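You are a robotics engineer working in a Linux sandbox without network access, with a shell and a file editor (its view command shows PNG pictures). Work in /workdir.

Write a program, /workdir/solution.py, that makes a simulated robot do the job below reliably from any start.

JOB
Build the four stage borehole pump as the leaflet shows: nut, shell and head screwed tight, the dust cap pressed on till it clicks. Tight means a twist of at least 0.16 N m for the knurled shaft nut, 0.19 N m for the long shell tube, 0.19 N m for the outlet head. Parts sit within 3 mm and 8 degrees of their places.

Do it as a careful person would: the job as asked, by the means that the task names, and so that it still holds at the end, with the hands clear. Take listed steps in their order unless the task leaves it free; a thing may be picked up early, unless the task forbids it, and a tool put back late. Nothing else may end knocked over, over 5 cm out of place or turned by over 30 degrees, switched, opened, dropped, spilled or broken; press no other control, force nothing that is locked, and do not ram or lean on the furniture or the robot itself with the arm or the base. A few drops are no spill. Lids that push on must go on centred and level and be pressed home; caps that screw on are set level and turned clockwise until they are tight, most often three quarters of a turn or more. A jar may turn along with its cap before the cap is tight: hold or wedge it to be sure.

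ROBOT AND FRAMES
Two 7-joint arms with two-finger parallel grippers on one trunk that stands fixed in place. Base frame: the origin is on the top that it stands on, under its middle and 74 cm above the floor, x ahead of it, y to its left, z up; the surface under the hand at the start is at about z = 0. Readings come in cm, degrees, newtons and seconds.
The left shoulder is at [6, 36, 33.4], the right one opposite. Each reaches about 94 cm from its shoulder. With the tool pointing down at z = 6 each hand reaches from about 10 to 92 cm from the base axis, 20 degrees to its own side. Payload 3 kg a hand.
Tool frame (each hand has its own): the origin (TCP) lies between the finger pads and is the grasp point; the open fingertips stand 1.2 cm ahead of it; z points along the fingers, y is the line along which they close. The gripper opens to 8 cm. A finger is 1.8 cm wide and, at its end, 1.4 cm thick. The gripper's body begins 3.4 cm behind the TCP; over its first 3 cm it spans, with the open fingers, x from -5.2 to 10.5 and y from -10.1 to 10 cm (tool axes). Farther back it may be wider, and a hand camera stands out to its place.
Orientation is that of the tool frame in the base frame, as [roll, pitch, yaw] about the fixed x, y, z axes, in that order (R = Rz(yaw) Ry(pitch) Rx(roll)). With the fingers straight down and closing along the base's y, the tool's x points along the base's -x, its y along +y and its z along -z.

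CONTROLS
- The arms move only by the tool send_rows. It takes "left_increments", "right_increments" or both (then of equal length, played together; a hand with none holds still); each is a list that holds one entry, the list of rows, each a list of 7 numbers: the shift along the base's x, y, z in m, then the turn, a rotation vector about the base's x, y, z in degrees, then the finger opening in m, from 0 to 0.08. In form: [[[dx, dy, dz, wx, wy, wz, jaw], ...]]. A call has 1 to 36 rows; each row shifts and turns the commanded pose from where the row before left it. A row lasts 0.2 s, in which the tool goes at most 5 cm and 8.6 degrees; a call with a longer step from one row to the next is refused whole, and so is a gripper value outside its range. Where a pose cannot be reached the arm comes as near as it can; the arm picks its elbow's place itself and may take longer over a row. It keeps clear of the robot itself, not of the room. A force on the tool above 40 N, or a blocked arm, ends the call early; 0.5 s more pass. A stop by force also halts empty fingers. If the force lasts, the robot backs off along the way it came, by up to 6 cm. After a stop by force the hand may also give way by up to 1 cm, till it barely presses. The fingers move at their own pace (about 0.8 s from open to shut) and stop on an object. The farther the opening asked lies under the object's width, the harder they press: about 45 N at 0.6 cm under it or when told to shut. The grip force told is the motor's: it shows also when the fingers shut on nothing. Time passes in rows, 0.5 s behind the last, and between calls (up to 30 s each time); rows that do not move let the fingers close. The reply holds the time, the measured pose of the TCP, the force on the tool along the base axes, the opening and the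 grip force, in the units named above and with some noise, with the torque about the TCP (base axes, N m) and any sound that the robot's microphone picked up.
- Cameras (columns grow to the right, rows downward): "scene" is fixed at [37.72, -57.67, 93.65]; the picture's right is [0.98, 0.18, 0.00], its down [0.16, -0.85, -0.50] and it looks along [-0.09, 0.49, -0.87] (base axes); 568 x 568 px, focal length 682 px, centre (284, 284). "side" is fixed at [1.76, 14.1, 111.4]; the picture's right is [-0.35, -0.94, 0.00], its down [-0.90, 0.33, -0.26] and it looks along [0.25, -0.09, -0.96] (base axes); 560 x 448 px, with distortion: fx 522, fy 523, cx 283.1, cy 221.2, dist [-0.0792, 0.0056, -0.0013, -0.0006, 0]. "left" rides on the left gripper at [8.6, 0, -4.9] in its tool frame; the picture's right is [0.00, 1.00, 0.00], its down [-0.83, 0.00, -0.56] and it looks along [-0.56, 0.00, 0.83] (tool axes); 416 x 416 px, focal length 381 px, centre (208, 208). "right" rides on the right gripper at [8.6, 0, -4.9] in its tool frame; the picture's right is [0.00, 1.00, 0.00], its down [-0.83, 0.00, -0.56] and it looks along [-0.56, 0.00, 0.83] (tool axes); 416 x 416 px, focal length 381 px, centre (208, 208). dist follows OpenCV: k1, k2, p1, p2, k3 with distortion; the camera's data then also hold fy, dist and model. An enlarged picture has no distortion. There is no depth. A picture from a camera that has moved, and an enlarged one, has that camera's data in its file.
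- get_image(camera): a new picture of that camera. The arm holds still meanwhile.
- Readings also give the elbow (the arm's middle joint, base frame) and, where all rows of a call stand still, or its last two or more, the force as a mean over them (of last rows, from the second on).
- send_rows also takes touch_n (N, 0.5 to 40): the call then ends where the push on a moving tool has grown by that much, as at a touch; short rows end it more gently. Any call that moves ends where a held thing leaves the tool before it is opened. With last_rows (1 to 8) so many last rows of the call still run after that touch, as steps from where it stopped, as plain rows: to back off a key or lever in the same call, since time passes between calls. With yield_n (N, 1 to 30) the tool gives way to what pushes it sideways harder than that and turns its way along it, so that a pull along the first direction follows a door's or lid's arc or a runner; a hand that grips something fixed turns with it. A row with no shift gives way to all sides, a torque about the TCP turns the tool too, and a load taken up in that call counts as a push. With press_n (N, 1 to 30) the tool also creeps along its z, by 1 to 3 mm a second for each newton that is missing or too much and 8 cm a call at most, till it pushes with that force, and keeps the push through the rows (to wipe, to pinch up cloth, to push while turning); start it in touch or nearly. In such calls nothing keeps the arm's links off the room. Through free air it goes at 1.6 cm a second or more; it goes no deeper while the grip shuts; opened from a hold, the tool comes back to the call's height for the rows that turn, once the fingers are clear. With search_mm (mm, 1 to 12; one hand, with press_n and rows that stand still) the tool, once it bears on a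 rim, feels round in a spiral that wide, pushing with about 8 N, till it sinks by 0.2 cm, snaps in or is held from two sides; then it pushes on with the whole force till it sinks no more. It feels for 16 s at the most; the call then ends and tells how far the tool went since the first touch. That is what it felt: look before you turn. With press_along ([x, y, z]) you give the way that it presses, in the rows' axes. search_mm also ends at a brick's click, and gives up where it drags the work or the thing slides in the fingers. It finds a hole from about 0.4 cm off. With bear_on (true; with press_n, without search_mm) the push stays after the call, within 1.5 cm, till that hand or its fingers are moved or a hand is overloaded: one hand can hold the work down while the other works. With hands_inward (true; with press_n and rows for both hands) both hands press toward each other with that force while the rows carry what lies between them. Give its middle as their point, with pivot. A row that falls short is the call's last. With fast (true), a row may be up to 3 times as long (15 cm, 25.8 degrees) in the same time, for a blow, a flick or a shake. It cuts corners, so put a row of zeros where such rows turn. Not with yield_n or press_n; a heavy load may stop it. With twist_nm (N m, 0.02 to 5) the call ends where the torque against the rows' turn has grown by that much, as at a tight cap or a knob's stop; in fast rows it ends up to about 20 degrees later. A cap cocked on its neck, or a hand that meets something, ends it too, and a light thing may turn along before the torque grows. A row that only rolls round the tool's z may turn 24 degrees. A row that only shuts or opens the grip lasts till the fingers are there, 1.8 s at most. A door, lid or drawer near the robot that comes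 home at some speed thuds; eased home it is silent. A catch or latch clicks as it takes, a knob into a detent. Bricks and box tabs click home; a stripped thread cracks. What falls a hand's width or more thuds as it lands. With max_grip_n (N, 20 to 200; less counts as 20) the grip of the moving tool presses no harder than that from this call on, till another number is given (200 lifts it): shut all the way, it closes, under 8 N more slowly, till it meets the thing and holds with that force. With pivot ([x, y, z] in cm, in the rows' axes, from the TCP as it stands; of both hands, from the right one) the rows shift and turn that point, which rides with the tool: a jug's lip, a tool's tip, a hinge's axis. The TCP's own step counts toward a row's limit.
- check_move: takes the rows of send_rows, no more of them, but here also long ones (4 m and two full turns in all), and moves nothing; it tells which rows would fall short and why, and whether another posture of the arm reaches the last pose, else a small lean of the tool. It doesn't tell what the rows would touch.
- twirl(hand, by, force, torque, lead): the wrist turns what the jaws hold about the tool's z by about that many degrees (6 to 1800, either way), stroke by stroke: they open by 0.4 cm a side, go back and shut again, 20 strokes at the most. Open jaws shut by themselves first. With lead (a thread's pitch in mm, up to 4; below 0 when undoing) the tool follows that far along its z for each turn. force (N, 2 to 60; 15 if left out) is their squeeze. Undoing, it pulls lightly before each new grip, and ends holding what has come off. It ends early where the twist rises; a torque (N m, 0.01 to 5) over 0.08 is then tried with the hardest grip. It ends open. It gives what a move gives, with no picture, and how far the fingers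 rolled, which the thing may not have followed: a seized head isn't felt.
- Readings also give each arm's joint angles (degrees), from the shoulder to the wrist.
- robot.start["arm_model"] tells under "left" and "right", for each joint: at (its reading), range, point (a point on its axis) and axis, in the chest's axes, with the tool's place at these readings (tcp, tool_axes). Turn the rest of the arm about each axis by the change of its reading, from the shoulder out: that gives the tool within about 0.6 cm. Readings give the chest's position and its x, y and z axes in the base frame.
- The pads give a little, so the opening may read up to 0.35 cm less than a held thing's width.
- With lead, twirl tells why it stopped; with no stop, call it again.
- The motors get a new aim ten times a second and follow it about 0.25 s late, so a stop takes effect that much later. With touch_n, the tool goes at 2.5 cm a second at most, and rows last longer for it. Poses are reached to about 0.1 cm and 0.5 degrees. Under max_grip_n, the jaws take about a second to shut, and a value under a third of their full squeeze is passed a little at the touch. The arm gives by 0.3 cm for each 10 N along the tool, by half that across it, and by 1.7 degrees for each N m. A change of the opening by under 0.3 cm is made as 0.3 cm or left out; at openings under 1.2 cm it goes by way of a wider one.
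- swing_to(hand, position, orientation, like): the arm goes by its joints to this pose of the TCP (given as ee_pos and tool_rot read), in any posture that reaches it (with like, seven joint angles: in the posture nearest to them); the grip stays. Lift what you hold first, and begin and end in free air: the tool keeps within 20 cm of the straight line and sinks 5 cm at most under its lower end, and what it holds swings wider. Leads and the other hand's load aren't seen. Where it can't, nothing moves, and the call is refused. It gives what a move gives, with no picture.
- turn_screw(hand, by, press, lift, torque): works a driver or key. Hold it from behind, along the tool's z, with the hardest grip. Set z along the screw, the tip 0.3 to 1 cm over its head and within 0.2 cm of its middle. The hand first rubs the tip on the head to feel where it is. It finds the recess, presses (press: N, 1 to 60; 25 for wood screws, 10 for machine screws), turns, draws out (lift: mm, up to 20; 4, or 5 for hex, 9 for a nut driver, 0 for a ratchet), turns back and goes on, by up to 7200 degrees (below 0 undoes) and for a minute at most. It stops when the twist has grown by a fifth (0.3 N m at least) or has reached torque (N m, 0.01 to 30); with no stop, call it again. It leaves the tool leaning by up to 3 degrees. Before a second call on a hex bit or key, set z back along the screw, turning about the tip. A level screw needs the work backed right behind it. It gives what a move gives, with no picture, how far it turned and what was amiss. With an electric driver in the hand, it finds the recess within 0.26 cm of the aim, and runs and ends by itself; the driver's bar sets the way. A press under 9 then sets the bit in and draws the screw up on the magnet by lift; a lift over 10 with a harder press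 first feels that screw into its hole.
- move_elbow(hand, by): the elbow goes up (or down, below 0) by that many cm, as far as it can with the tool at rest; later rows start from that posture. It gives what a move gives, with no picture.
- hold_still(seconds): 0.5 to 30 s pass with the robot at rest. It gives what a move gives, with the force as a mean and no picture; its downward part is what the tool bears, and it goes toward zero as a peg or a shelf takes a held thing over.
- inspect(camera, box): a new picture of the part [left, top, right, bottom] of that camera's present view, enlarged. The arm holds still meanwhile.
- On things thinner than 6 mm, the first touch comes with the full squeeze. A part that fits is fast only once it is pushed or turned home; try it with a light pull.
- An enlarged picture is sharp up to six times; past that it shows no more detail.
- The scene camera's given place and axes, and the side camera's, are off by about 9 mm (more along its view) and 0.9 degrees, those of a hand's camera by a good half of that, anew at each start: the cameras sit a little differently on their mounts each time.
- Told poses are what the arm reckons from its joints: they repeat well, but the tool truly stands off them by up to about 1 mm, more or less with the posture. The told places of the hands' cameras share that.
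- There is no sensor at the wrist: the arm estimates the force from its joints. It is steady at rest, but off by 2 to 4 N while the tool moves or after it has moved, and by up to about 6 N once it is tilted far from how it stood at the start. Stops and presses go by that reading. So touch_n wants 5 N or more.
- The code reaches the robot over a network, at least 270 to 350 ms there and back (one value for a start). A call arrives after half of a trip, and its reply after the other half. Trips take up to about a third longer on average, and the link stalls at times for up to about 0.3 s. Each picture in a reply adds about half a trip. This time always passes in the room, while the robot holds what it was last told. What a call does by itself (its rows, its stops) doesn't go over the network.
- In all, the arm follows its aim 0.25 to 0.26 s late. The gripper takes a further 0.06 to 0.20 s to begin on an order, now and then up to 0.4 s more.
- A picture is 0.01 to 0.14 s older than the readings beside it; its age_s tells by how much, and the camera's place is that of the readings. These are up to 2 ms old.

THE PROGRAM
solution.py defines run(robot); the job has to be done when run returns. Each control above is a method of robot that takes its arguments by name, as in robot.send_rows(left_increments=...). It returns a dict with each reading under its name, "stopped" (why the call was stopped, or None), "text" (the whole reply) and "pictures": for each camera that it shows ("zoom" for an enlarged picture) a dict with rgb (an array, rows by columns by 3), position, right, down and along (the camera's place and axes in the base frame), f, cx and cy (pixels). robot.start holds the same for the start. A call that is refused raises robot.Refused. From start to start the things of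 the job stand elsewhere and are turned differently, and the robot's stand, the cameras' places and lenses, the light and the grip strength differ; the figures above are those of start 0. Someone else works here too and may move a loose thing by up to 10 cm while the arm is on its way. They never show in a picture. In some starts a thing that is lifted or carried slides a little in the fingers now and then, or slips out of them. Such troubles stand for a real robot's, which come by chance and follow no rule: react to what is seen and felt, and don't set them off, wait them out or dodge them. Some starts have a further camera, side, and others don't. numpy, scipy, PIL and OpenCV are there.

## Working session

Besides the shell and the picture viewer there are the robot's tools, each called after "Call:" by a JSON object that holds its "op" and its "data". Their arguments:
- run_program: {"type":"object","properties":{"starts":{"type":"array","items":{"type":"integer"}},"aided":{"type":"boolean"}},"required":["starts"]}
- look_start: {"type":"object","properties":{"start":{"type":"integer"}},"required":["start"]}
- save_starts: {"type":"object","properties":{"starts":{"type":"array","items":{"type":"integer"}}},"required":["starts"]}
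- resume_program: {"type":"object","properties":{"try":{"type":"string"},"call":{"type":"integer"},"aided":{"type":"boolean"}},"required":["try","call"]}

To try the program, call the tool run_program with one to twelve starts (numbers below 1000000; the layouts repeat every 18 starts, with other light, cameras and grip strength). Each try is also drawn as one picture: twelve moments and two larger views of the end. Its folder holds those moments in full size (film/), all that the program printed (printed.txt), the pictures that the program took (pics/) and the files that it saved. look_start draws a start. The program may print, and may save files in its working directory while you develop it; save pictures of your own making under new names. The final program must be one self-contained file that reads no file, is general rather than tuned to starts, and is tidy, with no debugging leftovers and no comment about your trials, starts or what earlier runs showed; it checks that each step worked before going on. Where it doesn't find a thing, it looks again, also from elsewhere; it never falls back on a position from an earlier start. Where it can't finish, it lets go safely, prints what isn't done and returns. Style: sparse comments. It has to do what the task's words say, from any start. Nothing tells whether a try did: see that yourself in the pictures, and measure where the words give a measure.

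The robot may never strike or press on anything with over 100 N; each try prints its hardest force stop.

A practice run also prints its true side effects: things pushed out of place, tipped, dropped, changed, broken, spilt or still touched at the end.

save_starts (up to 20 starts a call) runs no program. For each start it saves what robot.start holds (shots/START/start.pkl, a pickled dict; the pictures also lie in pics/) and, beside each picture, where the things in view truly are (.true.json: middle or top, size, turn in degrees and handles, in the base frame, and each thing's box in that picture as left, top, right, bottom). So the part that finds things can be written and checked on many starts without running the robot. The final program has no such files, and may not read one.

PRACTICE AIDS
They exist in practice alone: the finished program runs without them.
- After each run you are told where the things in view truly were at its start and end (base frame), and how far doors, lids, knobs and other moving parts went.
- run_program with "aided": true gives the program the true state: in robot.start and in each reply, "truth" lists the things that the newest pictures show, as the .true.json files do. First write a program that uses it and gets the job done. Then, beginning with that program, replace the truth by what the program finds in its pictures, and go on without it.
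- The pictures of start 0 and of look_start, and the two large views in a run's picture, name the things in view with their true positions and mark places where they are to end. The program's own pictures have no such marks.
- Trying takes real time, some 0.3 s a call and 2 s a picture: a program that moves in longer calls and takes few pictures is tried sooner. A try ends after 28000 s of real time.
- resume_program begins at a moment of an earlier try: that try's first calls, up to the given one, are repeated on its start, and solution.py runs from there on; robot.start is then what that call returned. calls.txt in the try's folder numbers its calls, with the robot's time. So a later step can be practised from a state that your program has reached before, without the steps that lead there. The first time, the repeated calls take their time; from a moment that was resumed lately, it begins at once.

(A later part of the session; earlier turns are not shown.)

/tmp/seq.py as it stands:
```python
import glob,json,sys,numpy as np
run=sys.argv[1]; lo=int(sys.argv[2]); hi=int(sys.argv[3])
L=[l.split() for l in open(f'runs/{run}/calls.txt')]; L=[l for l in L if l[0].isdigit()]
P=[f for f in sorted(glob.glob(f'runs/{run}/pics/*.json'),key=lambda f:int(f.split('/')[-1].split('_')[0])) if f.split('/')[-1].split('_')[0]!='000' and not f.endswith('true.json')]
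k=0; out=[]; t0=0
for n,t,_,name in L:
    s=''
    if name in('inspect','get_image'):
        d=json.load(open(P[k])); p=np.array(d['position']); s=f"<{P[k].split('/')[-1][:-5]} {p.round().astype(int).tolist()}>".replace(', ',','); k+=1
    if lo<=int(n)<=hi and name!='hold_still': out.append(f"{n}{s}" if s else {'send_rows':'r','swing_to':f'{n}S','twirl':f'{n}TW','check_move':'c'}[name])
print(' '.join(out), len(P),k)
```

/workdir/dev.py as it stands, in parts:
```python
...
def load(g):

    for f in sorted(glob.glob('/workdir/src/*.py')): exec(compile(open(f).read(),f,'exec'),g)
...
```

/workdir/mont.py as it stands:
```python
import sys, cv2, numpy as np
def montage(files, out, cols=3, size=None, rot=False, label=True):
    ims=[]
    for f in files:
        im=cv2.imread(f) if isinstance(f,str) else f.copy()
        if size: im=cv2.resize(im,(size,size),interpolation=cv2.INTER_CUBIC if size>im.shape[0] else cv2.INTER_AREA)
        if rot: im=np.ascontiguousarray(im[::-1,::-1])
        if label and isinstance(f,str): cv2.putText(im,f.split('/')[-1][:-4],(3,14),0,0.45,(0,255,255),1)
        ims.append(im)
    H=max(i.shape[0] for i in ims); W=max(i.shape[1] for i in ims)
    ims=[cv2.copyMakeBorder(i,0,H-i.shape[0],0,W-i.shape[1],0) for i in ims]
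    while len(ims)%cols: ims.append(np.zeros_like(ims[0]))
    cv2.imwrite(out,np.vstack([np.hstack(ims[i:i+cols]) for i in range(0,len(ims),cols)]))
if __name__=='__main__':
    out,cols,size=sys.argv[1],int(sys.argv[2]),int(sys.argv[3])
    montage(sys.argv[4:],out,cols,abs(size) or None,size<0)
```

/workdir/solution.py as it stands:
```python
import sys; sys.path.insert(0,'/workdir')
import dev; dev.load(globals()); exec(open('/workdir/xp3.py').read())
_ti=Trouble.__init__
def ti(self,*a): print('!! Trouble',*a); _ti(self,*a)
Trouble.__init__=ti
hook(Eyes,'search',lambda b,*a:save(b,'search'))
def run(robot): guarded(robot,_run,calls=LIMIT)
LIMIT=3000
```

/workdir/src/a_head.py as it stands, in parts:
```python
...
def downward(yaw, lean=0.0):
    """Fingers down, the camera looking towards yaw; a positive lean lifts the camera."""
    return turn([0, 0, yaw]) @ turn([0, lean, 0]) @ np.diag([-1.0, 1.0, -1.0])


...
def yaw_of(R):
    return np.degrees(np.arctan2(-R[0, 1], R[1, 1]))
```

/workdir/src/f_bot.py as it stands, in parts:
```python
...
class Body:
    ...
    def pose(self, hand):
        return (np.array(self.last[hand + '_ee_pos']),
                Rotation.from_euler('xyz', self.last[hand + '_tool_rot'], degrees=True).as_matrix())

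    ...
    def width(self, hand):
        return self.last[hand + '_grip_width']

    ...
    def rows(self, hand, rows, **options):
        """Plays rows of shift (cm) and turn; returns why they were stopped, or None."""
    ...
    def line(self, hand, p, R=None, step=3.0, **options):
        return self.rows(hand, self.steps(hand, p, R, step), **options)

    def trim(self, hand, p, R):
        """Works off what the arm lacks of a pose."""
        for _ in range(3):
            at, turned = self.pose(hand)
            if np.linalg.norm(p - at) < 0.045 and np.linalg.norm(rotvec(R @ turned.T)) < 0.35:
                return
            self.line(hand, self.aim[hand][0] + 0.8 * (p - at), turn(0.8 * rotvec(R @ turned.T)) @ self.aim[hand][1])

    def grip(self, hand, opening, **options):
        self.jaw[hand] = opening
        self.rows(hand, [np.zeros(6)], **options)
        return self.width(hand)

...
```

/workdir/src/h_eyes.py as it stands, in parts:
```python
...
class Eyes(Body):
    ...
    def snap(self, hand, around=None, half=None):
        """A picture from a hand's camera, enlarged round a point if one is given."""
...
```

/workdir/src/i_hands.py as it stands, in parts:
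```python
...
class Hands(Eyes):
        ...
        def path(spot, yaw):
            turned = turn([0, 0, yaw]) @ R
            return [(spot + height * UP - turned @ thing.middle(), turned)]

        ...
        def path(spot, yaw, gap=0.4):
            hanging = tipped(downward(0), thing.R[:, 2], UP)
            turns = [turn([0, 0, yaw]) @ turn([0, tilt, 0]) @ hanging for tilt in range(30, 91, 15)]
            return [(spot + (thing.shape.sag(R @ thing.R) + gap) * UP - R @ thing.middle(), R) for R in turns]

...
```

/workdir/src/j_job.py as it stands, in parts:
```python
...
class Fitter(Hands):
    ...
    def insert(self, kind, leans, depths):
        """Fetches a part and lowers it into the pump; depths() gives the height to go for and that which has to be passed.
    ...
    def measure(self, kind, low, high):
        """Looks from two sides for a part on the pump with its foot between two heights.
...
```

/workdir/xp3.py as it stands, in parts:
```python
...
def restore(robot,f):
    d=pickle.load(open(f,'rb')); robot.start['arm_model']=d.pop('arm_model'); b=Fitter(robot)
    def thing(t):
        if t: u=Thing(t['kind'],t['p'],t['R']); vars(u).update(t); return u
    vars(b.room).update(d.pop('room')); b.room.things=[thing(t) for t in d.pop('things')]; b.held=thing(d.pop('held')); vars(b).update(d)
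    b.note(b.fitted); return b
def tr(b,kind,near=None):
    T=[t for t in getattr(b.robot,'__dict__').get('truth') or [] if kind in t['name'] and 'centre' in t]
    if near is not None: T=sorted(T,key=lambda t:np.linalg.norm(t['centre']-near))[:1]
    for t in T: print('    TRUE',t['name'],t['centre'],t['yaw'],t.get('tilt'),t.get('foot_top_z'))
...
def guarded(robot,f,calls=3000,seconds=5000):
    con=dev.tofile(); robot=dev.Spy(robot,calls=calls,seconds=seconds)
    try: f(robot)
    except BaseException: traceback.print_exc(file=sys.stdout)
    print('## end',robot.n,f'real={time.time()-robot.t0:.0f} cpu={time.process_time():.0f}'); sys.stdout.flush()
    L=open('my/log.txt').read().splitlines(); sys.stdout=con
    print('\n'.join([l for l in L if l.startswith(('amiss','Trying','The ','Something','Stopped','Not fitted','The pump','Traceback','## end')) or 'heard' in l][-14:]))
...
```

```bash
cd /workdir; python3 /tmp/seq.py 062_start250 52 135 | cut -c1-1500; f(){ grep -v 'head pan' runs/065_start$1/my/log.txt | grep -v hold_still; }; f 253 | sed -n '1104,1175p' | cut -c1-200 | grep -vE 'inspect|swing_to|tight \[' | head -50
```

```text
52<067_zoom [46,9,27]> r 55<071_zoom [34,-5,23]> 56S r r 59S r 62<080_zoom [52,32,16]> c r r r r r r r r 73<093_left [52,32,15]> r 76<097_left [44,31,12]> r r r r 81S r 83S 84S r 87<110_zoom [41,38,19]> c r r r r 93S r 96<121_zoom [43,41,20]> r 98S 100<126_zoom [39,25,19]> 101S r 104<130_zoom [27,37,19]> r 106S r 109<136_right [27,14,35]> r 111S r 114<142_zoom [40,23,19]> 115S 117<145_zoom [47,38,24]> r 119S 120S r 123<152_zoom [49,37,20]> c r r r r r r r r r r 135S 120 120
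  [916] 2267.9 send_rows r n1 d[0.0, 0.0, 0.0] w[0.0, 0.0, 0.0] j4.9  -> [38.53, -5.94, 23.99] [-179.8, -2.3, -19.9] F[1.4, 1.8, 1.0] Tz-0.03 w4.96 0.2
  [917] 2269.2 send_rows r n2 d[0.0, 0.0, 4.07] w[0.0, 0.0, 0.0] j4.9  -> [38.59, -5.9, 26.86] [-179.6, -2.3, -20.0] F[0.7, 2.4, -1.5] Tz-0.11 w4.96 0.2
  [918] 2271.1 send_rows r n3 d[1.5, -1.51, 6.21] w[4.7, 9.0, -19.9] j4.9  -> [39.99, -7.45, 33.07] [-180.0, 7.4, -40.1] F[1.3, 2.3, -0.9] Tz-0.05 w4.96 0.1
measured cap [0.02 0.03 0.15] 0.3 0.77
  [924] 2283.3 send_rows r n1 d[0.0, 0.0, 0.0] w[0.0, 0.0, 0.0] j5.5  -> [40.29, -4.93, 33.08] [180.0, 7.8, 29.9] F[0.1, 1.7, -1.5] Tz-0.09 w5.55 0.0
  [925] 2284.9 send_rows r n2 d[-1.9, -1.09, -4.66] w[4.5, -6.4, 10.0] j5.5  -> [38.4, -5.98, 28.43] [180.0, 0.2, 40.1] F[0.0, 0.9, -1.2] Tz0.01 w5.55 0.0
  [926] 2286.0 send_rows r n1 d[0.0, 0.0, 0.0] w[0.0, -0.0, 0.0] j5.5  -> [38.41, -5.98, 28.42] [180.0, 0.3, 40.0] F[0.0, 0.8, -1.1] Tz0.0 w5.55 0.0
  [927] 2289.0 send_rows r n11 d[0.0, 0.0, -4.07] w[0.0, 0.0, 0.0] j5.5 {'touch_n': 7} -> [38.37, -5.97, 24.34] [180.0, 0.3, 40.0] F[0.6, 0.9, 1.6] Tz0.0 w5.55 0.0
  [928] 2291.0 send_rows r n1 d[0.0, 0.0, 0.0] w[0.0, 0.0, 0.0] j0.0 {'max_grip_n': 200} -> [38.4, -5.99, 24.37] [180.0, 0.2, 40.0] F[1.9, 0.6, 2.5] Tz-0.03 w3.63 26.1
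  [929] 2293.1 send_rows r n4 d[0.0, 0.0, 3.12] w[0.0, 0.0, 0.0] j0.0 {'touch_n': 15} -> [38.39, -6.04, 27.43] [180.0, 0.3, 40.0] F[1.9, 0.5, -0.8] Tz-0.03 w3.63 26.0
  [931] get_image right cap
in hand cap [ 0.09 -0.01 -0.03 -0.1  -0.26 -0.01] 0.71
place for cap [2.6, [38.0, -28.0, 0.0], 180, [13.5, 3.7, 0.5, 168.0, -0.0, 8.1, -166.0]] of 1
  [932] 2300.0 send_rows r n3 d[3.97, -6.97, -0.06] w[-0.1, 0.2, -0.1] j0.0  -> [42.33, -12.95, 27.43] [180.0, 0.2, 40.0] F[0.5, 2.6, 1.9] Tz-0.02 w3.63 26.2
  [934] 2303.7 send_rows r n4 d[-9.7, -2.42, -5.0] w[-0.0, -0.0, 0.0] j0.0  -> [37.85, -28.04, 6.95] [-180.0, -0.4, 0.1] F[2.8, 0.1, 0.2] Tz0.02 w3.63 26.1
  [936] get_image right cap
in hand cap [ 0.02 -0.   -0.02 -0.09 -0.17 -0.01] 0.8
set down cap miss 0.0
  [937] 2308.4 send_rows r n4 d[-0.02, -0.0, -3.82] w[0.1, -0.2, 0.0] j0.0 {'touch_n': 9} -> [37.88, -28.02, 3.2] [-180.0, -0.4, 0.1] F[2.9, 0.2, 1.1] Tz-0.04 w3.63 25.6
  [938] 2311.0 send_rows r n10 d[-0.0, 0.0, -1.8] w[0.0, 0.0, 0.0] j0.0 {'touch_n': 6} -> [37.89, -28.01, 2.01] [-180.0, -0.4, 0.1] F[1.3, 1.6, 0.0] Tz-0.07 w3.59 26.6
      >> stopped in row 9 (right hand): the force on the tool changed by as much as was asked; the commanded pose now lies on the row's line, as far along as the tool got
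  [939] 2312.2 send_rows r n1 d[0.0, 0.0, 0.0] w[0.0, 0.0, 0.0] j5.5  -> [37.89, -28.01, 2.01] [-180.0, -0.4, 0.1] F[1.6, 1.7, 0.0] Tz-0.08 w5.51 0.2
  [940] 2314.1 send_rows r n5 d[0.0, -0.01, 4.94] w[0.0, 0.0, 0.0] j5.5  -> [37.8, -28.05, 6.93] [-180.0, -0.3, 0.1] F[1.5, 1.3, 0.8] Tz-0.05 w5.51 0.1
## state 940 cap t=2314.1 real=2837 cpu=242
== cap [ 38. -28.   0.] 0 1.07 left 300 0 0 [63. 46.  1. 85. -1. 49.  4.]
  [942] 2321.1 send_rows l n1 d[0.0, 0.0, 0.0] w[0.0, 0.0, 0.0] j5.5  -> [44.58, 36.03, 57.96] [177.6, 6.6, 160.0] F[-0.3, -1.3, 2.2] Tz-0.01 w5.55 0.1
  [944] 2326.8 send_rows l n6 d[0.0, -0.0, -16.0] w[0.0, 0.0, -0.0] j5.5  -> [38.02, -28.05, 10.01] [-179.9, 0.1, 120.0] F[1.3, -1.4, 3.2] Tz0.04 w5.55 0.0
located cap [ 37.89 -28.     1.06] [-0.11  0.    0.03] 0.77
  [947] check every row is in reach
  [948] 2332.6 send_rows l n7 d[-0.09, 0.03, -6.51] w[0.0, 0.0, -0.0] j5.5 {'touch_n': 9} -> [37.97, -28.0, 3.5] [-179.9, 0.0, 120.0] F[-0.4, 0.0, 2.2] Tz-0.08 w5.55 0.1
  [949] 2334.3 send_rows l n4 d[-0.0, 0.0, -1.5] w[-0.0, 0.0, -0.0] j5.5 {'touch_n': 9} -> [37.94, -27.98, 1.93] [-179.9, 0.0, 120.0] F[1.7, -1.0, 2.0] Tz0.06 w5.55 0.1
  [950] 2335.3 send_rows l n1 d[-0.03, 0.01, 0.05] w[0.0, -0.1, 0.0] j5.5  -> [37.94, -27.99, 1.96] [-179.9, 0.1, 120.0] F[1.6, -0.9, 2.0] Tz0.07 w5.55 0.1
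  [951] 2336.4 send_rows l n1 d[-0.03, 0.02, 0.02] w[0.1, -0.0, 0.0] j5.5  -> [37.88, -27.93, 2.04] [-179.9, 0.1, 120.0] F[2.1, -1.3, 1.6] Tz0.06 w5.55 0.0
  [952] 2337.4 send_rows l n1 d[0.02, -0.03, -0.04] w[0.1, -0.0, 0.0] j5.5  -> [37.85, -27.99, 1.94] [179.6, -0.2, 120.0] F[1.7, -0.8, 1.0] Tz0.05 w5.55 0.0
  [953] 2339.4 send_rows l n1 d[0.0, 0.0, 0.0] w[0.0, 0.0, 0.0] j0.0 {'max_grip_n': 200} -> [37.87, -27.99, 1.97] [179.6, -0.2, 120.0] F[1.4, -0.9, 1.3] Tz0.04 w3.63 25.7
  [954] 2340.8 send_rows l n3 d[0.0, 0.0, 1.5] w[0.0, 0.0, 0.0] j0.0  -> [37.88, -28.02, 3.49] [179.6, -0.2, 120.0] F[-0.6, -0.8, 0.7] Tz0.01 w3.63 25.9
  [955] 2342.7 send_rows l n5 d[0.13, -0.03, 6.48] w[0.0, 0.0, 0.0] j0.0  -> [38.02, -28.02, 9.99] [179.6, -0.2, 120.0] F[-0.6, -0.9, 1.1] Tz0.08 w3.63 25.3
  [956] 2345.8 send_rows l n6 d[0.07, 0.01, 15.99] w[0.1, -0.1, 0.0] j0.0  -> [38.1, -28.08, 25.92] [179.6, -0.3, 120.0] F[0.1, -1.4, 1.5] Tz-0.14 w3.63 26.1
  [959] get_image left cap
in hand cap [-0.04 -0.   -0.1  -0.07  1.15  0.01] 0.7
pump [0.04 0.   0.03] 0.61
  [960] 2351.9 send_rows l n1 d[-0.02, 0.03, -1.65] w[-0.5, -1.1, 0.0] j0.0  -> [38.46, -5.97, 25.82] [-179.9, 0.9, 160.2] F[2.4, -2.1, 0.8] Tz-0.02 w3.63 26.3
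  [961] 2354.7 send_rows l n9 d[0.0, 0.0, -2.06] w[0.0, 0.0, 0.0] j0.0 {'touch_n': 7} -> [38.45, -5.99, 24.34] [-179.9, 0.9, 160.2] F[-0.1, -1.1, 2.0] Tz0.02 w3.63 25.5
      >> stopped in row 9 (left hand): the force on the tool changed by as much as was asked; the commanded pose now lies on the row's line, as far along as the tool got
sunk cap goal 21.9 at 22.48 True
  [962] 2357.1 send_rows l n8 d[0.0, 0.0, 0.0] w[0.0, 0.0, 0.0] j0.0 {'press_n': 16} -> [38.47, -6.03, 24.3] [-179.8, 1.0, 160.2] F[-3.3, 3.6, 14.6] Tz0.04 w3.63 26.1
  [963] 2359.6 send_rows l n8 d[0.0, 0.0, 0.0] w[0.0, 0.0, 0.0] j0.0 {'press_n': 23} -> [38.5, -6.06, 24.07] [-179.6, 1.3, 160.2] F[-3.7, 2.6, 24.0] Tz0.04 w3.63 25.2
  [964] 2362.0 send_rows l n8 d[0.0, 0.0, 0.0] w[0.0, 0.0, 0.0] j0.0 {'press_n': 30} -> [38.47, -6.03, 23.9] [-180.0, 1.2, 160.1] F[-5.4, 7.0, 28.9] Tz0.11 w3.63 26.0
      >> heard: snap
Heard: snap.
```

```bash
cd /workdir; cat keep/cap_probe.py; ls runs/065_start253/my/state* | tail -3; grep -n "'cap'" src/a_head.py src/e_parts.py src/i_hands.py; grep -h -B1 'heard: snap' runs/0[4-6]*/my/log.txt | grep -o "press_n': [0-9]*\|n14 " | sort | uniq -c; grep -c . runs/065_start253/calls.txt; grep -E '^(91[0-9]) ' runs/065_start253/calls.txt; cd runs/062_start250/pics; python3 /workdir/mont.py /tmp/m.png 4 310 080_zoom.png 093_left.png 097_left.png 110_zoom.png 121_zoom.png 126_zoom.png 130_zoom.png 145_zoom.png
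```

```text
import sys; sys.path.insert(0,'/workdir')
import dev; dev.load(globals()); exec(open('/workdir/xp2.py').read())
def put(b,kind,rim,seat):
    b.robot.tag=kind
    b.fetch(kind,LEVEL); h=b.hand
    yaw=b.bring(b.base[h]+(rim+3)*UP,rim+3-seat); zero=b.align(rim+.5,yaw)
    for i in range(6):
        z=b.sink(zero,seat-.5,.2,6); print('reached',z); b.snap(h); tr(b,kind)
        if z<seat+1.2: break
        b.rows(h,[np.zeros(6)]*4,press_n=8,search_mm=3)
    return zero
def screw(b,kind,zero,lead):
    h=b.hand
    for i in range(4):
        r=b.call('twirl',hand=h,by=360,force=20,torque=0.3,lead=lead); print('z',b.pose(h)[0]-zero); b.snap(h); tr(b,kind)
        if 'stopped' in r['text']: break
    b.aim[h]=b.pose(h)
    for i in range(2):
        b.grip(h,0); b.rows(h,[[0,0,0,0,0,-1]]*3); b.grip(h,GRIPS[kind][0]+1.2); b.snap(h); tr(b,kind)
    b.let_go(GRIPS[kind][0]+1.8); b.line(h,b.aim[h][0]+7*UP)
def run(robot):
    con=dev.tofile(); robot=dev.Spy(robot,calls=900,seconds=2000)
    b=resume0(robot,14); h=b.hand='right'
    T=Thing('tube',[45.9,43.9,0]); b.room.things=[t for t in b.room.things if t.kind in('head','cap','valve')]+[T]
    b.note(('nut',17.05)); b.line(h,b.aim[h][0]+6*UP); robot.tag='flip'
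    GRIPS['tube']=(5.48,10.5); g=b.best_grasp(T,{-45:0}); print(g); print(b.take(T,g)); GRIPS['tube']=(5.48,10.8); h=b.hand
    R=downward(60,45); p=np.array([40,-24,2.74+.1]); p=p+UP*(2.76-(p+R@T.middle())[2]); print(p,R@T.R[:,2])
    b.go(h,p+6*UP,R); b.in_hand(b.snap(h)); b.line(h,p+UP); b.line(h,p-.5*UP,step=.2,touch_n=6); b.let_go(7.5); b.line(h,p+8*UP)
    T.p,T.R=p+R@T.p,R@T.R; b.room.things.append(T); T.swap_ends(); T.p[2]=2.74
    g=b.best_grasp(T,STEEP); print(g); print(b.take(T,g)); b.stand_up()
    zero=put(b,'tube',18.3,5.8); screw(b,'tube',zero,1.5); b.note(('tube',5.9))
    zero=put(b,'head',19.3,18.4); screw(b,'head',zero,1.5); b.note(('head',18.5))
    robot.tag='valve'
    b.fetch('valve',LEVEL); h=b.hand
    yaw=b.bring(b.base[h]+25.7*UP,6); zero=b.align(23.2,yaw)
    print('reached',b.sink(zero,19.0,.2,6)); b.snap(h); tr(b,'valve'); b.let_go(2.4); b.line(h,zero+25*UP)
    b.measure('valve',19.3); tr(b,'valve'); b.note(('valve',19.3)); robot.tag='cap'
    b.fetch('cap',LEVEL); h=b.hand
    yaw=b.bring(b.base[h]+26.5*UP,4.5); zero=b.align(24,yaw)
    print('reached',b.sink(zero,21.8,.1,6)); b.snap(h); tr(b,'cap')
    for f in (10,15,20,25,30):
        r=b.rows(h,[np.zeros(6)]*8,press_n=f); print('z',b.pose(h)[0]-zero); b.snap(h); tr(b,'cap')
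    b.line(h,b.aim[h][0]+.6*UP,step=.1,touch_n=6); b.snap(h); tr(b,'cap')
    b.let_go(5.5); b.line(h,zero+27*UP); b.measure('cap',22.2); tr(b,'cap'); tr(b,'valve')
runs/065_start253/my/state_0835.pk
runs/065_start253/my/state_0891.pk
runs/065_start253/my/state_0940.pk
src/e_parts.py:33:    'cap': Shape([(0, 0), (1.3, 0), (1.3, 0.5), (1.85, 0.5), (1.85, 2.07), (0, 2.07)]),
src/e_parts.py:37:         'nut': (2.46, 0.2), 'tube': (5.48, TUBE_LENGTH - 2.6), 'head': (4.5, 2.0), 'valve': (1.2, 3.1), 'cap': (3.7, 0.8)}
src/e_parts.py:41:          'head': (5.48, 1.1, 103, 180), 'valve': (1.2, 2.9, 100), 'cap': (3.7, 1.3, 90, 180)}
      4 press_n': 16
     13 press_n': 23
      5 press_n': 30
974
910 2254.6 s send_rows
911 2257.0 s send_rows
912 2259.5 s send_rows
913 2260.9 s send_rows
914 2264.6 s send_rows
915 2265.7 s send_rows
916 2267.9 s send_rows
917 2269.2 s send_rows
918 2271.1 s send_rows
919 2272.5 s hold_still
```

View /tmp/m.png

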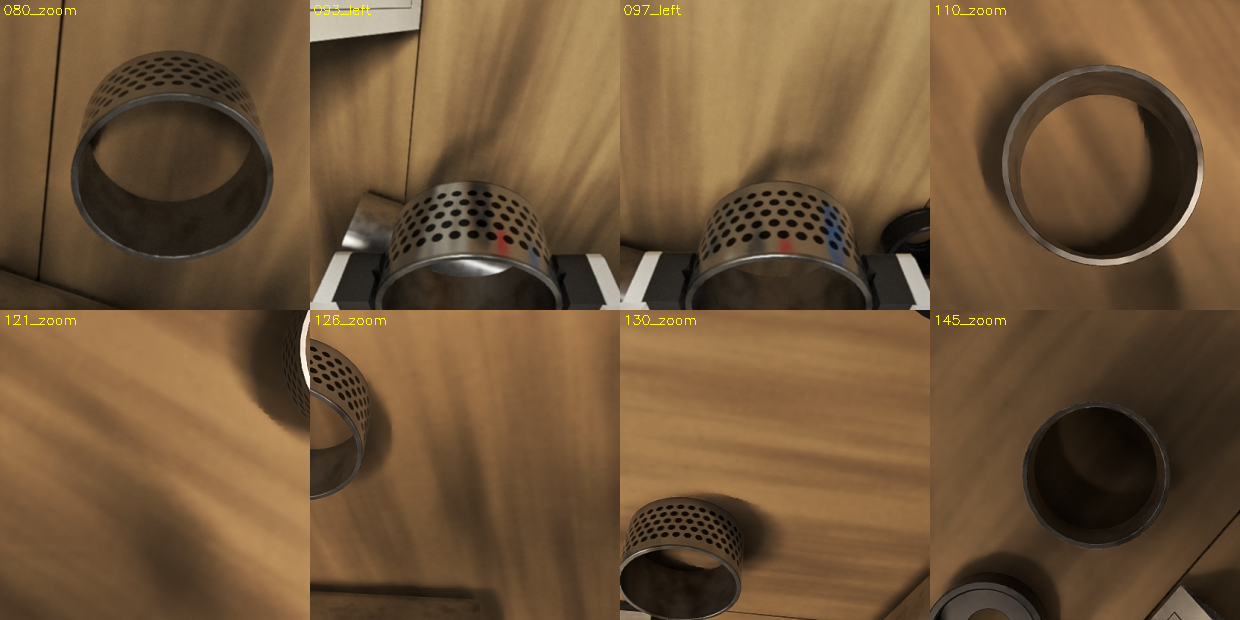

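```bash
cd /workdir; cat > keep/cap2.py <<'E'
import sys; sys.path.insert(0,'/workdir')
import dev; dev.load(globals()); exec(open('/workdir/xp3.py').read())
def trial(robot):
    b=restore(robot,'/workdir/runs/065_start253/my/state_0891.pk'); b.room.things=[]; h=b.hand='right'; b.held=None
    for x in HANDS: b.aim[x]=b.pose(x); b.jaw[x]=b.width(x)
    b.robot.tag='cap'; b.snap(h); tr(b,'cap')
    b.grip(h,0); R=downward(yaw_of(b.pose(h)[1])); top=b.base[h]+(CAP_SEAT+2.07+1.2)*UP
    b.line(h,top+1.2*UP,R); b.trim(h,top+1.2*UP,R)
    b.line(h,top-0.3*UP,step=0.15,touch_n=7)
    for f in (16,23,30):
        b.rows(h,[np.zeros(6)]*8,press_n=f)
    if not b.events: b.line(h,b.aim[h][0]-1.3*UP,step=0.1)
    b.line(h,top+3*UP); b.grip(h,6)
    b.measure('cap',CAP_SEAT,CAP_SEAT)
def run(robot): guarded(robot,trial)
E
cp keep/cap2.py solution.py
```

```text
(no output)
```

Call:
{"op": "resume_program", "data": {"try": "065_start253", "call": 917, "aided": true}}

```text
start 253: the program ran to its end; ended at 2298 s after 19 calls; force stops 1, the hardest at 40 N; side effects: none; picture: runs/066_start253/film.png
truly, at the start (base frame, cm): strainer sleeve middle [32.8, 7.2, 1.4], turned 2.0 degrees; stage bowl middle [21.5, -3.1, 0.8], turned -86.0 degrees; stage impeller middle [28.6, -9.3, 0.9], turned -58.0 degrees; diffuser plate middle [12.3, 6.1, 0.5], turned 83.0 degrees; stage bowl middle [20.9, 13.2, 0.8], turned -121.0 degrees; stage impeller middle [24.7, -28.8, 0.9], turned -66.0 degrees; diffuser plate middle [11.2, 18.3, 0.5], turned 33.0 degrees; stage bowl middle [22.8, 23.1, 0.8], turned 79.0 degrees; stage impeller middle [35.7, -32.5, 0.9], turned -47.0 degrees; diffuser plate middle [45.1, -43.7, 0.5], turned 41.0 degrees; stage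 bowl middle [32.3, 16.0, 0.8], turned 177.0 degrees; stage impeller middle [19.0, -35.9, 0.9], turned -164.0 degrees; diffuser plate middle [45.5, -21.5, 0.5], turned 111.0 degrees; top bearing middle [20.4, -13.6, 0.7], turned -29.0 degrees; check valve middle [18.4, -23.1, 2.1], turned 140.0 degrees; knurled shaft nut middle [38.9, 6.2, 0.6], turned 20.0 degrees
truly, at the end (base frame, cm): strainer sleeve middle [38.5, -6.0, 4.4], turned 0.0 degrees; stage bowl middle [38.5, -6.0, 7.6], turned -104.0 degrees; stage impeller middle [38.5, -6.0, 8.2], turned -30.0 degrees; diffuser plate middle [38.5, -6.0, 13.0], turned 54.0 degrees; stage bowl middle [38.5, -6.0, 14.1], turned -128.0 degrees; stage impeller middle [38.5, -6.0, 12.6], turned 151.0 degrees; diffuser plate middle [38.5, -6.0, 10.8], turned 46.0 degrees; stage bowl middle [38.5, -6.0, 11.9], turned 61.0 degrees; stage impeller middle [38.5, -6.0, 10.4], turned -28.0 degrees; diffuser plate middle [38.5, -6.0, 8.7], turned 91.0 degrees; stage bowl middle [38.5, -5.9, 9.8], turned 148.0 degrees; stage impeller middle [38.5, -6.0, 14.7], turned -146.0 degrees; diffuser plate middle [38.5, -6.0, 15.2], turned 142.0 degrees; top bearing middle [38.5, -6.0, 16.2], turned -8.0 degrees; check valve middle [38.5, -6.0, 21.4], turned 49.0 degrees; long shell tube middle [38.5, -6.0, 12.6], turned 136.0 degrees
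      >> heard: snap
## end 19 real=24 cpu=4
```

```bash
cd /workdir && ls && ls src && wc -l src/* && cat runs/066_start253/my/log.txt | tail -40; cat keep/cap2.py | tail -60
```

```text
__pycache__
build.py
dev.py
ed.py
ev.sh
fake.py
keep
kin.py
lg.sh
lib.py
mont.py
pics
runs
shots
show.py
solution.py
src
start0
v
vis.py
xp.py
xp2.py
xp3.py
a_head.py
b_arm.py
c_room.py
d_fit.py
e_parts.py
f_bot.py
g_find.py
h_eyes.py
i_hands.py
j_job.py
    59 src/a_head.py
   164 src/b_arm.py
    92 src/c_room.py
   192 src/d_fit.py
   104 src/e_parts.py
   238 src/f_bot.py
   233 src/g_find.py
   220 src/h_eyes.py
   434 src/i_hands.py
   420 src/j_job.py
  2156 total
  [1] 2270.5 hold_still l  {'seconds': 0.5} -> [44.6, 36.0, 57.96] [177.6, 6.6, 160.0] F[-0.7, -2.0, 2.1] Tz-0.02 w3.03 0.1
  [2] get_image right cap
  [3] 2272.6 send_rows r n1 d[0.0, 0.0, 0.0] w[0.0, 0.0, 0.0] j0.0  -> [38.52, -5.98, 26.83] [-179.6, -2.4, -20.0] F[0.8, 3.4, -1.6] Tz-0.08 w0.0 20.3
  [4] 2273.7 send_rows r n1 d[-0.18, -0.12, -0.18] w[0.4, 2.3, 0.0] j0.0  -> [38.31, -6.0, 26.67] [179.9, -0.1, -19.9] F[1.5, 3.6, -0.5] Tz-0.07 w0.0 20.5
  [5] 2274.7 send_rows r n1 d[0.08, -0.0, -0.0] w[0.1, 0.0, -0.1] j0.0  -> [38.42, -6.05, 26.68] [-180.0, -0.2, -20.0] F[1.4, 3.3, -0.4] Tz-0.1 w0.0 20.7
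  [6] 2275.8 send_rows r n1 d[-0.01, 0.04, -0.01] w[0.1, 0.2, 0.0] j0.0  -> [38.46, -5.99, 26.64] [179.9, -0.2, -19.9] F[1.4, 2.5, -0.4] Tz-0.16 w0.0 20.2
  [7] 2276.9 send_rows r n1 d[-0.04, -0.01, 0.02] w[0.1, 0.1, -0.1] j0.0  -> [38.4, -6.07, 26.67] [-179.9, 0.3, -20.0] F[1.4, 2.9, -0.4] Tz-0.11 w0.0 20.5
  [8] 2279.7 send_rows r n11 d[-0.03, -0.02, -1.51] w[0.0, 0.0, 0.0] j0.0 {'touch_n': 7} -> [38.44, -6.03, 25.69] [-179.9, 0.3, -19.9] F[0.9, 2.1, -0.3] Tz-0.19 w0.0 21.1
      >> stopped in row 10 (right hand): the force on the tool changed by as much as was asked; the commanded pose now lies on the row's line, as far along as the tool got
  [9] 2282.2 send_rows r n8 d[0.0, 0.0, 0.0] w[0.0, 0.0, 0.0] j0.0 {'press_n': 16} -> [38.45, -6.01, 25.65] [-179.7, 0.1, -20.0] F[0.6, -0.4, 14.8] Tz-0.23 w0.0 20.0
  [10] 2284.6 send_rows r n8 d[0.0, 0.0, 0.0] w[0.0, 0.0, 0.0] j0.0 {'press_n': 23} -> [38.48, -5.99, 25.63] [-179.6, 0.1, -20.0] F[-1.3, -2.5, 21.5] Tz-0.23 w0.0 20.0
  [11] 2287.1 send_rows r n8 d[0.0, 0.0, 0.0] w[0.0, 0.0, 0.0] j0.0 {'press_n': 30} -> [38.45, -6.04, 25.51] [-179.7, 0.1, -19.9] F[-6.9, -4.4, 30.3] Tz-0.17 w0.0 20.5
      >> heard: snap
Heard: snap.
  [12] 2288.3 send_rows r n1 d[-0.04, 0.03, 2.96] w[0.0, 0.0, 0.0] j0.0  -> [38.34, -5.99, 27.26] [-179.7, 0.1, -19.9] F[2.5, 0.4, -0.7] Tz-0.11 w0.0 20.5
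  [13] 2290.0 send_rows r n1 d[0.0, 0.0, 0.0] w[0.0, 0.0, 0.0] j6.0  -> [38.35, -5.99, 27.27] [-179.7, 0.1, -19.9] F[2.2, 0.4, -0.5] Tz-0.11 w5.96 0.1
  [14] 2291.4 send_rows r n2 d[2.13, -0.76, 4.92] w[2.3, 7.3, -0.1] j6.0  -> [40.48, -6.81, 32.12] [179.8, 7.7, -20.2] F[2.0, 1.2, -1.6] Tz0.01 w5.96 0.0
  [15] 2292.8 hold_still r  {'seconds': 0.5} -> [40.47, -6.78, 32.1] [179.8, 7.7, -20.2] F[1.7, 0.9, -1.1] Tz-0.01 w5.96 0.0
  [16] inspect right cap
  [17] 2295.9 swing_to r dq 2  -> [39.77, -4.34, 32.18] [179.8, 7.8, 49.9] F[0.0, 0.1, 0.5] Tz-0.05 w5.96 0.0
  [18] 2297.3 hold_still r  {'seconds': 0.5} -> [39.78, -4.35, 32.18] [179.8, 7.7, 49.7] F[0.1, 0.2, 0.5] Tz-0.05 w5.96 0.1
  [19] inspect right cap
measured cap [-0.02 -0.01 -0.01] 0.7 0.7
## end 19 real=24 cpu=4
import sys; sys.path.insert(0,'/workdir')
import dev; dev.load(globals()); exec(open('/workdir/xp3.py').read())
def trial(robot):
    b=restore(robot,'/workdir/runs/065_start253/my/state_0891.pk'); b.room.things=[]; h=b.hand='right'; b.held=None
    for x in HANDS: b.aim[x]=b.pose(x); b.jaw[x]=b.width(x)
    b.robot.tag='cap'; b.snap(h); tr(b,'cap')
    b.grip(h,0); R=downward(yaw_of(b.pose(h)[1])); top=b.base[h]+(CAP_SEAT+2.07+1.2)*UP
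    b.line(h,top+1.2*UP,R); b.trim(h,top+1.2*UP,R)
    b.line(h,top-0.3*UP,step=0.15,touch_n=7)
    for f in (16,23,30):
        b.rows(h,[np.zeros(6)]*8,press_n=f)
    if not b.events: b.line(h,b.aim[h][0]-1.3*UP,step=0.1)
    b.line(h,top+3*UP); b.grip(h,6)
    b.measure('cap',CAP_SEAT,CAP_SEAT)
def run(robot): guarded(robot,trial)
```

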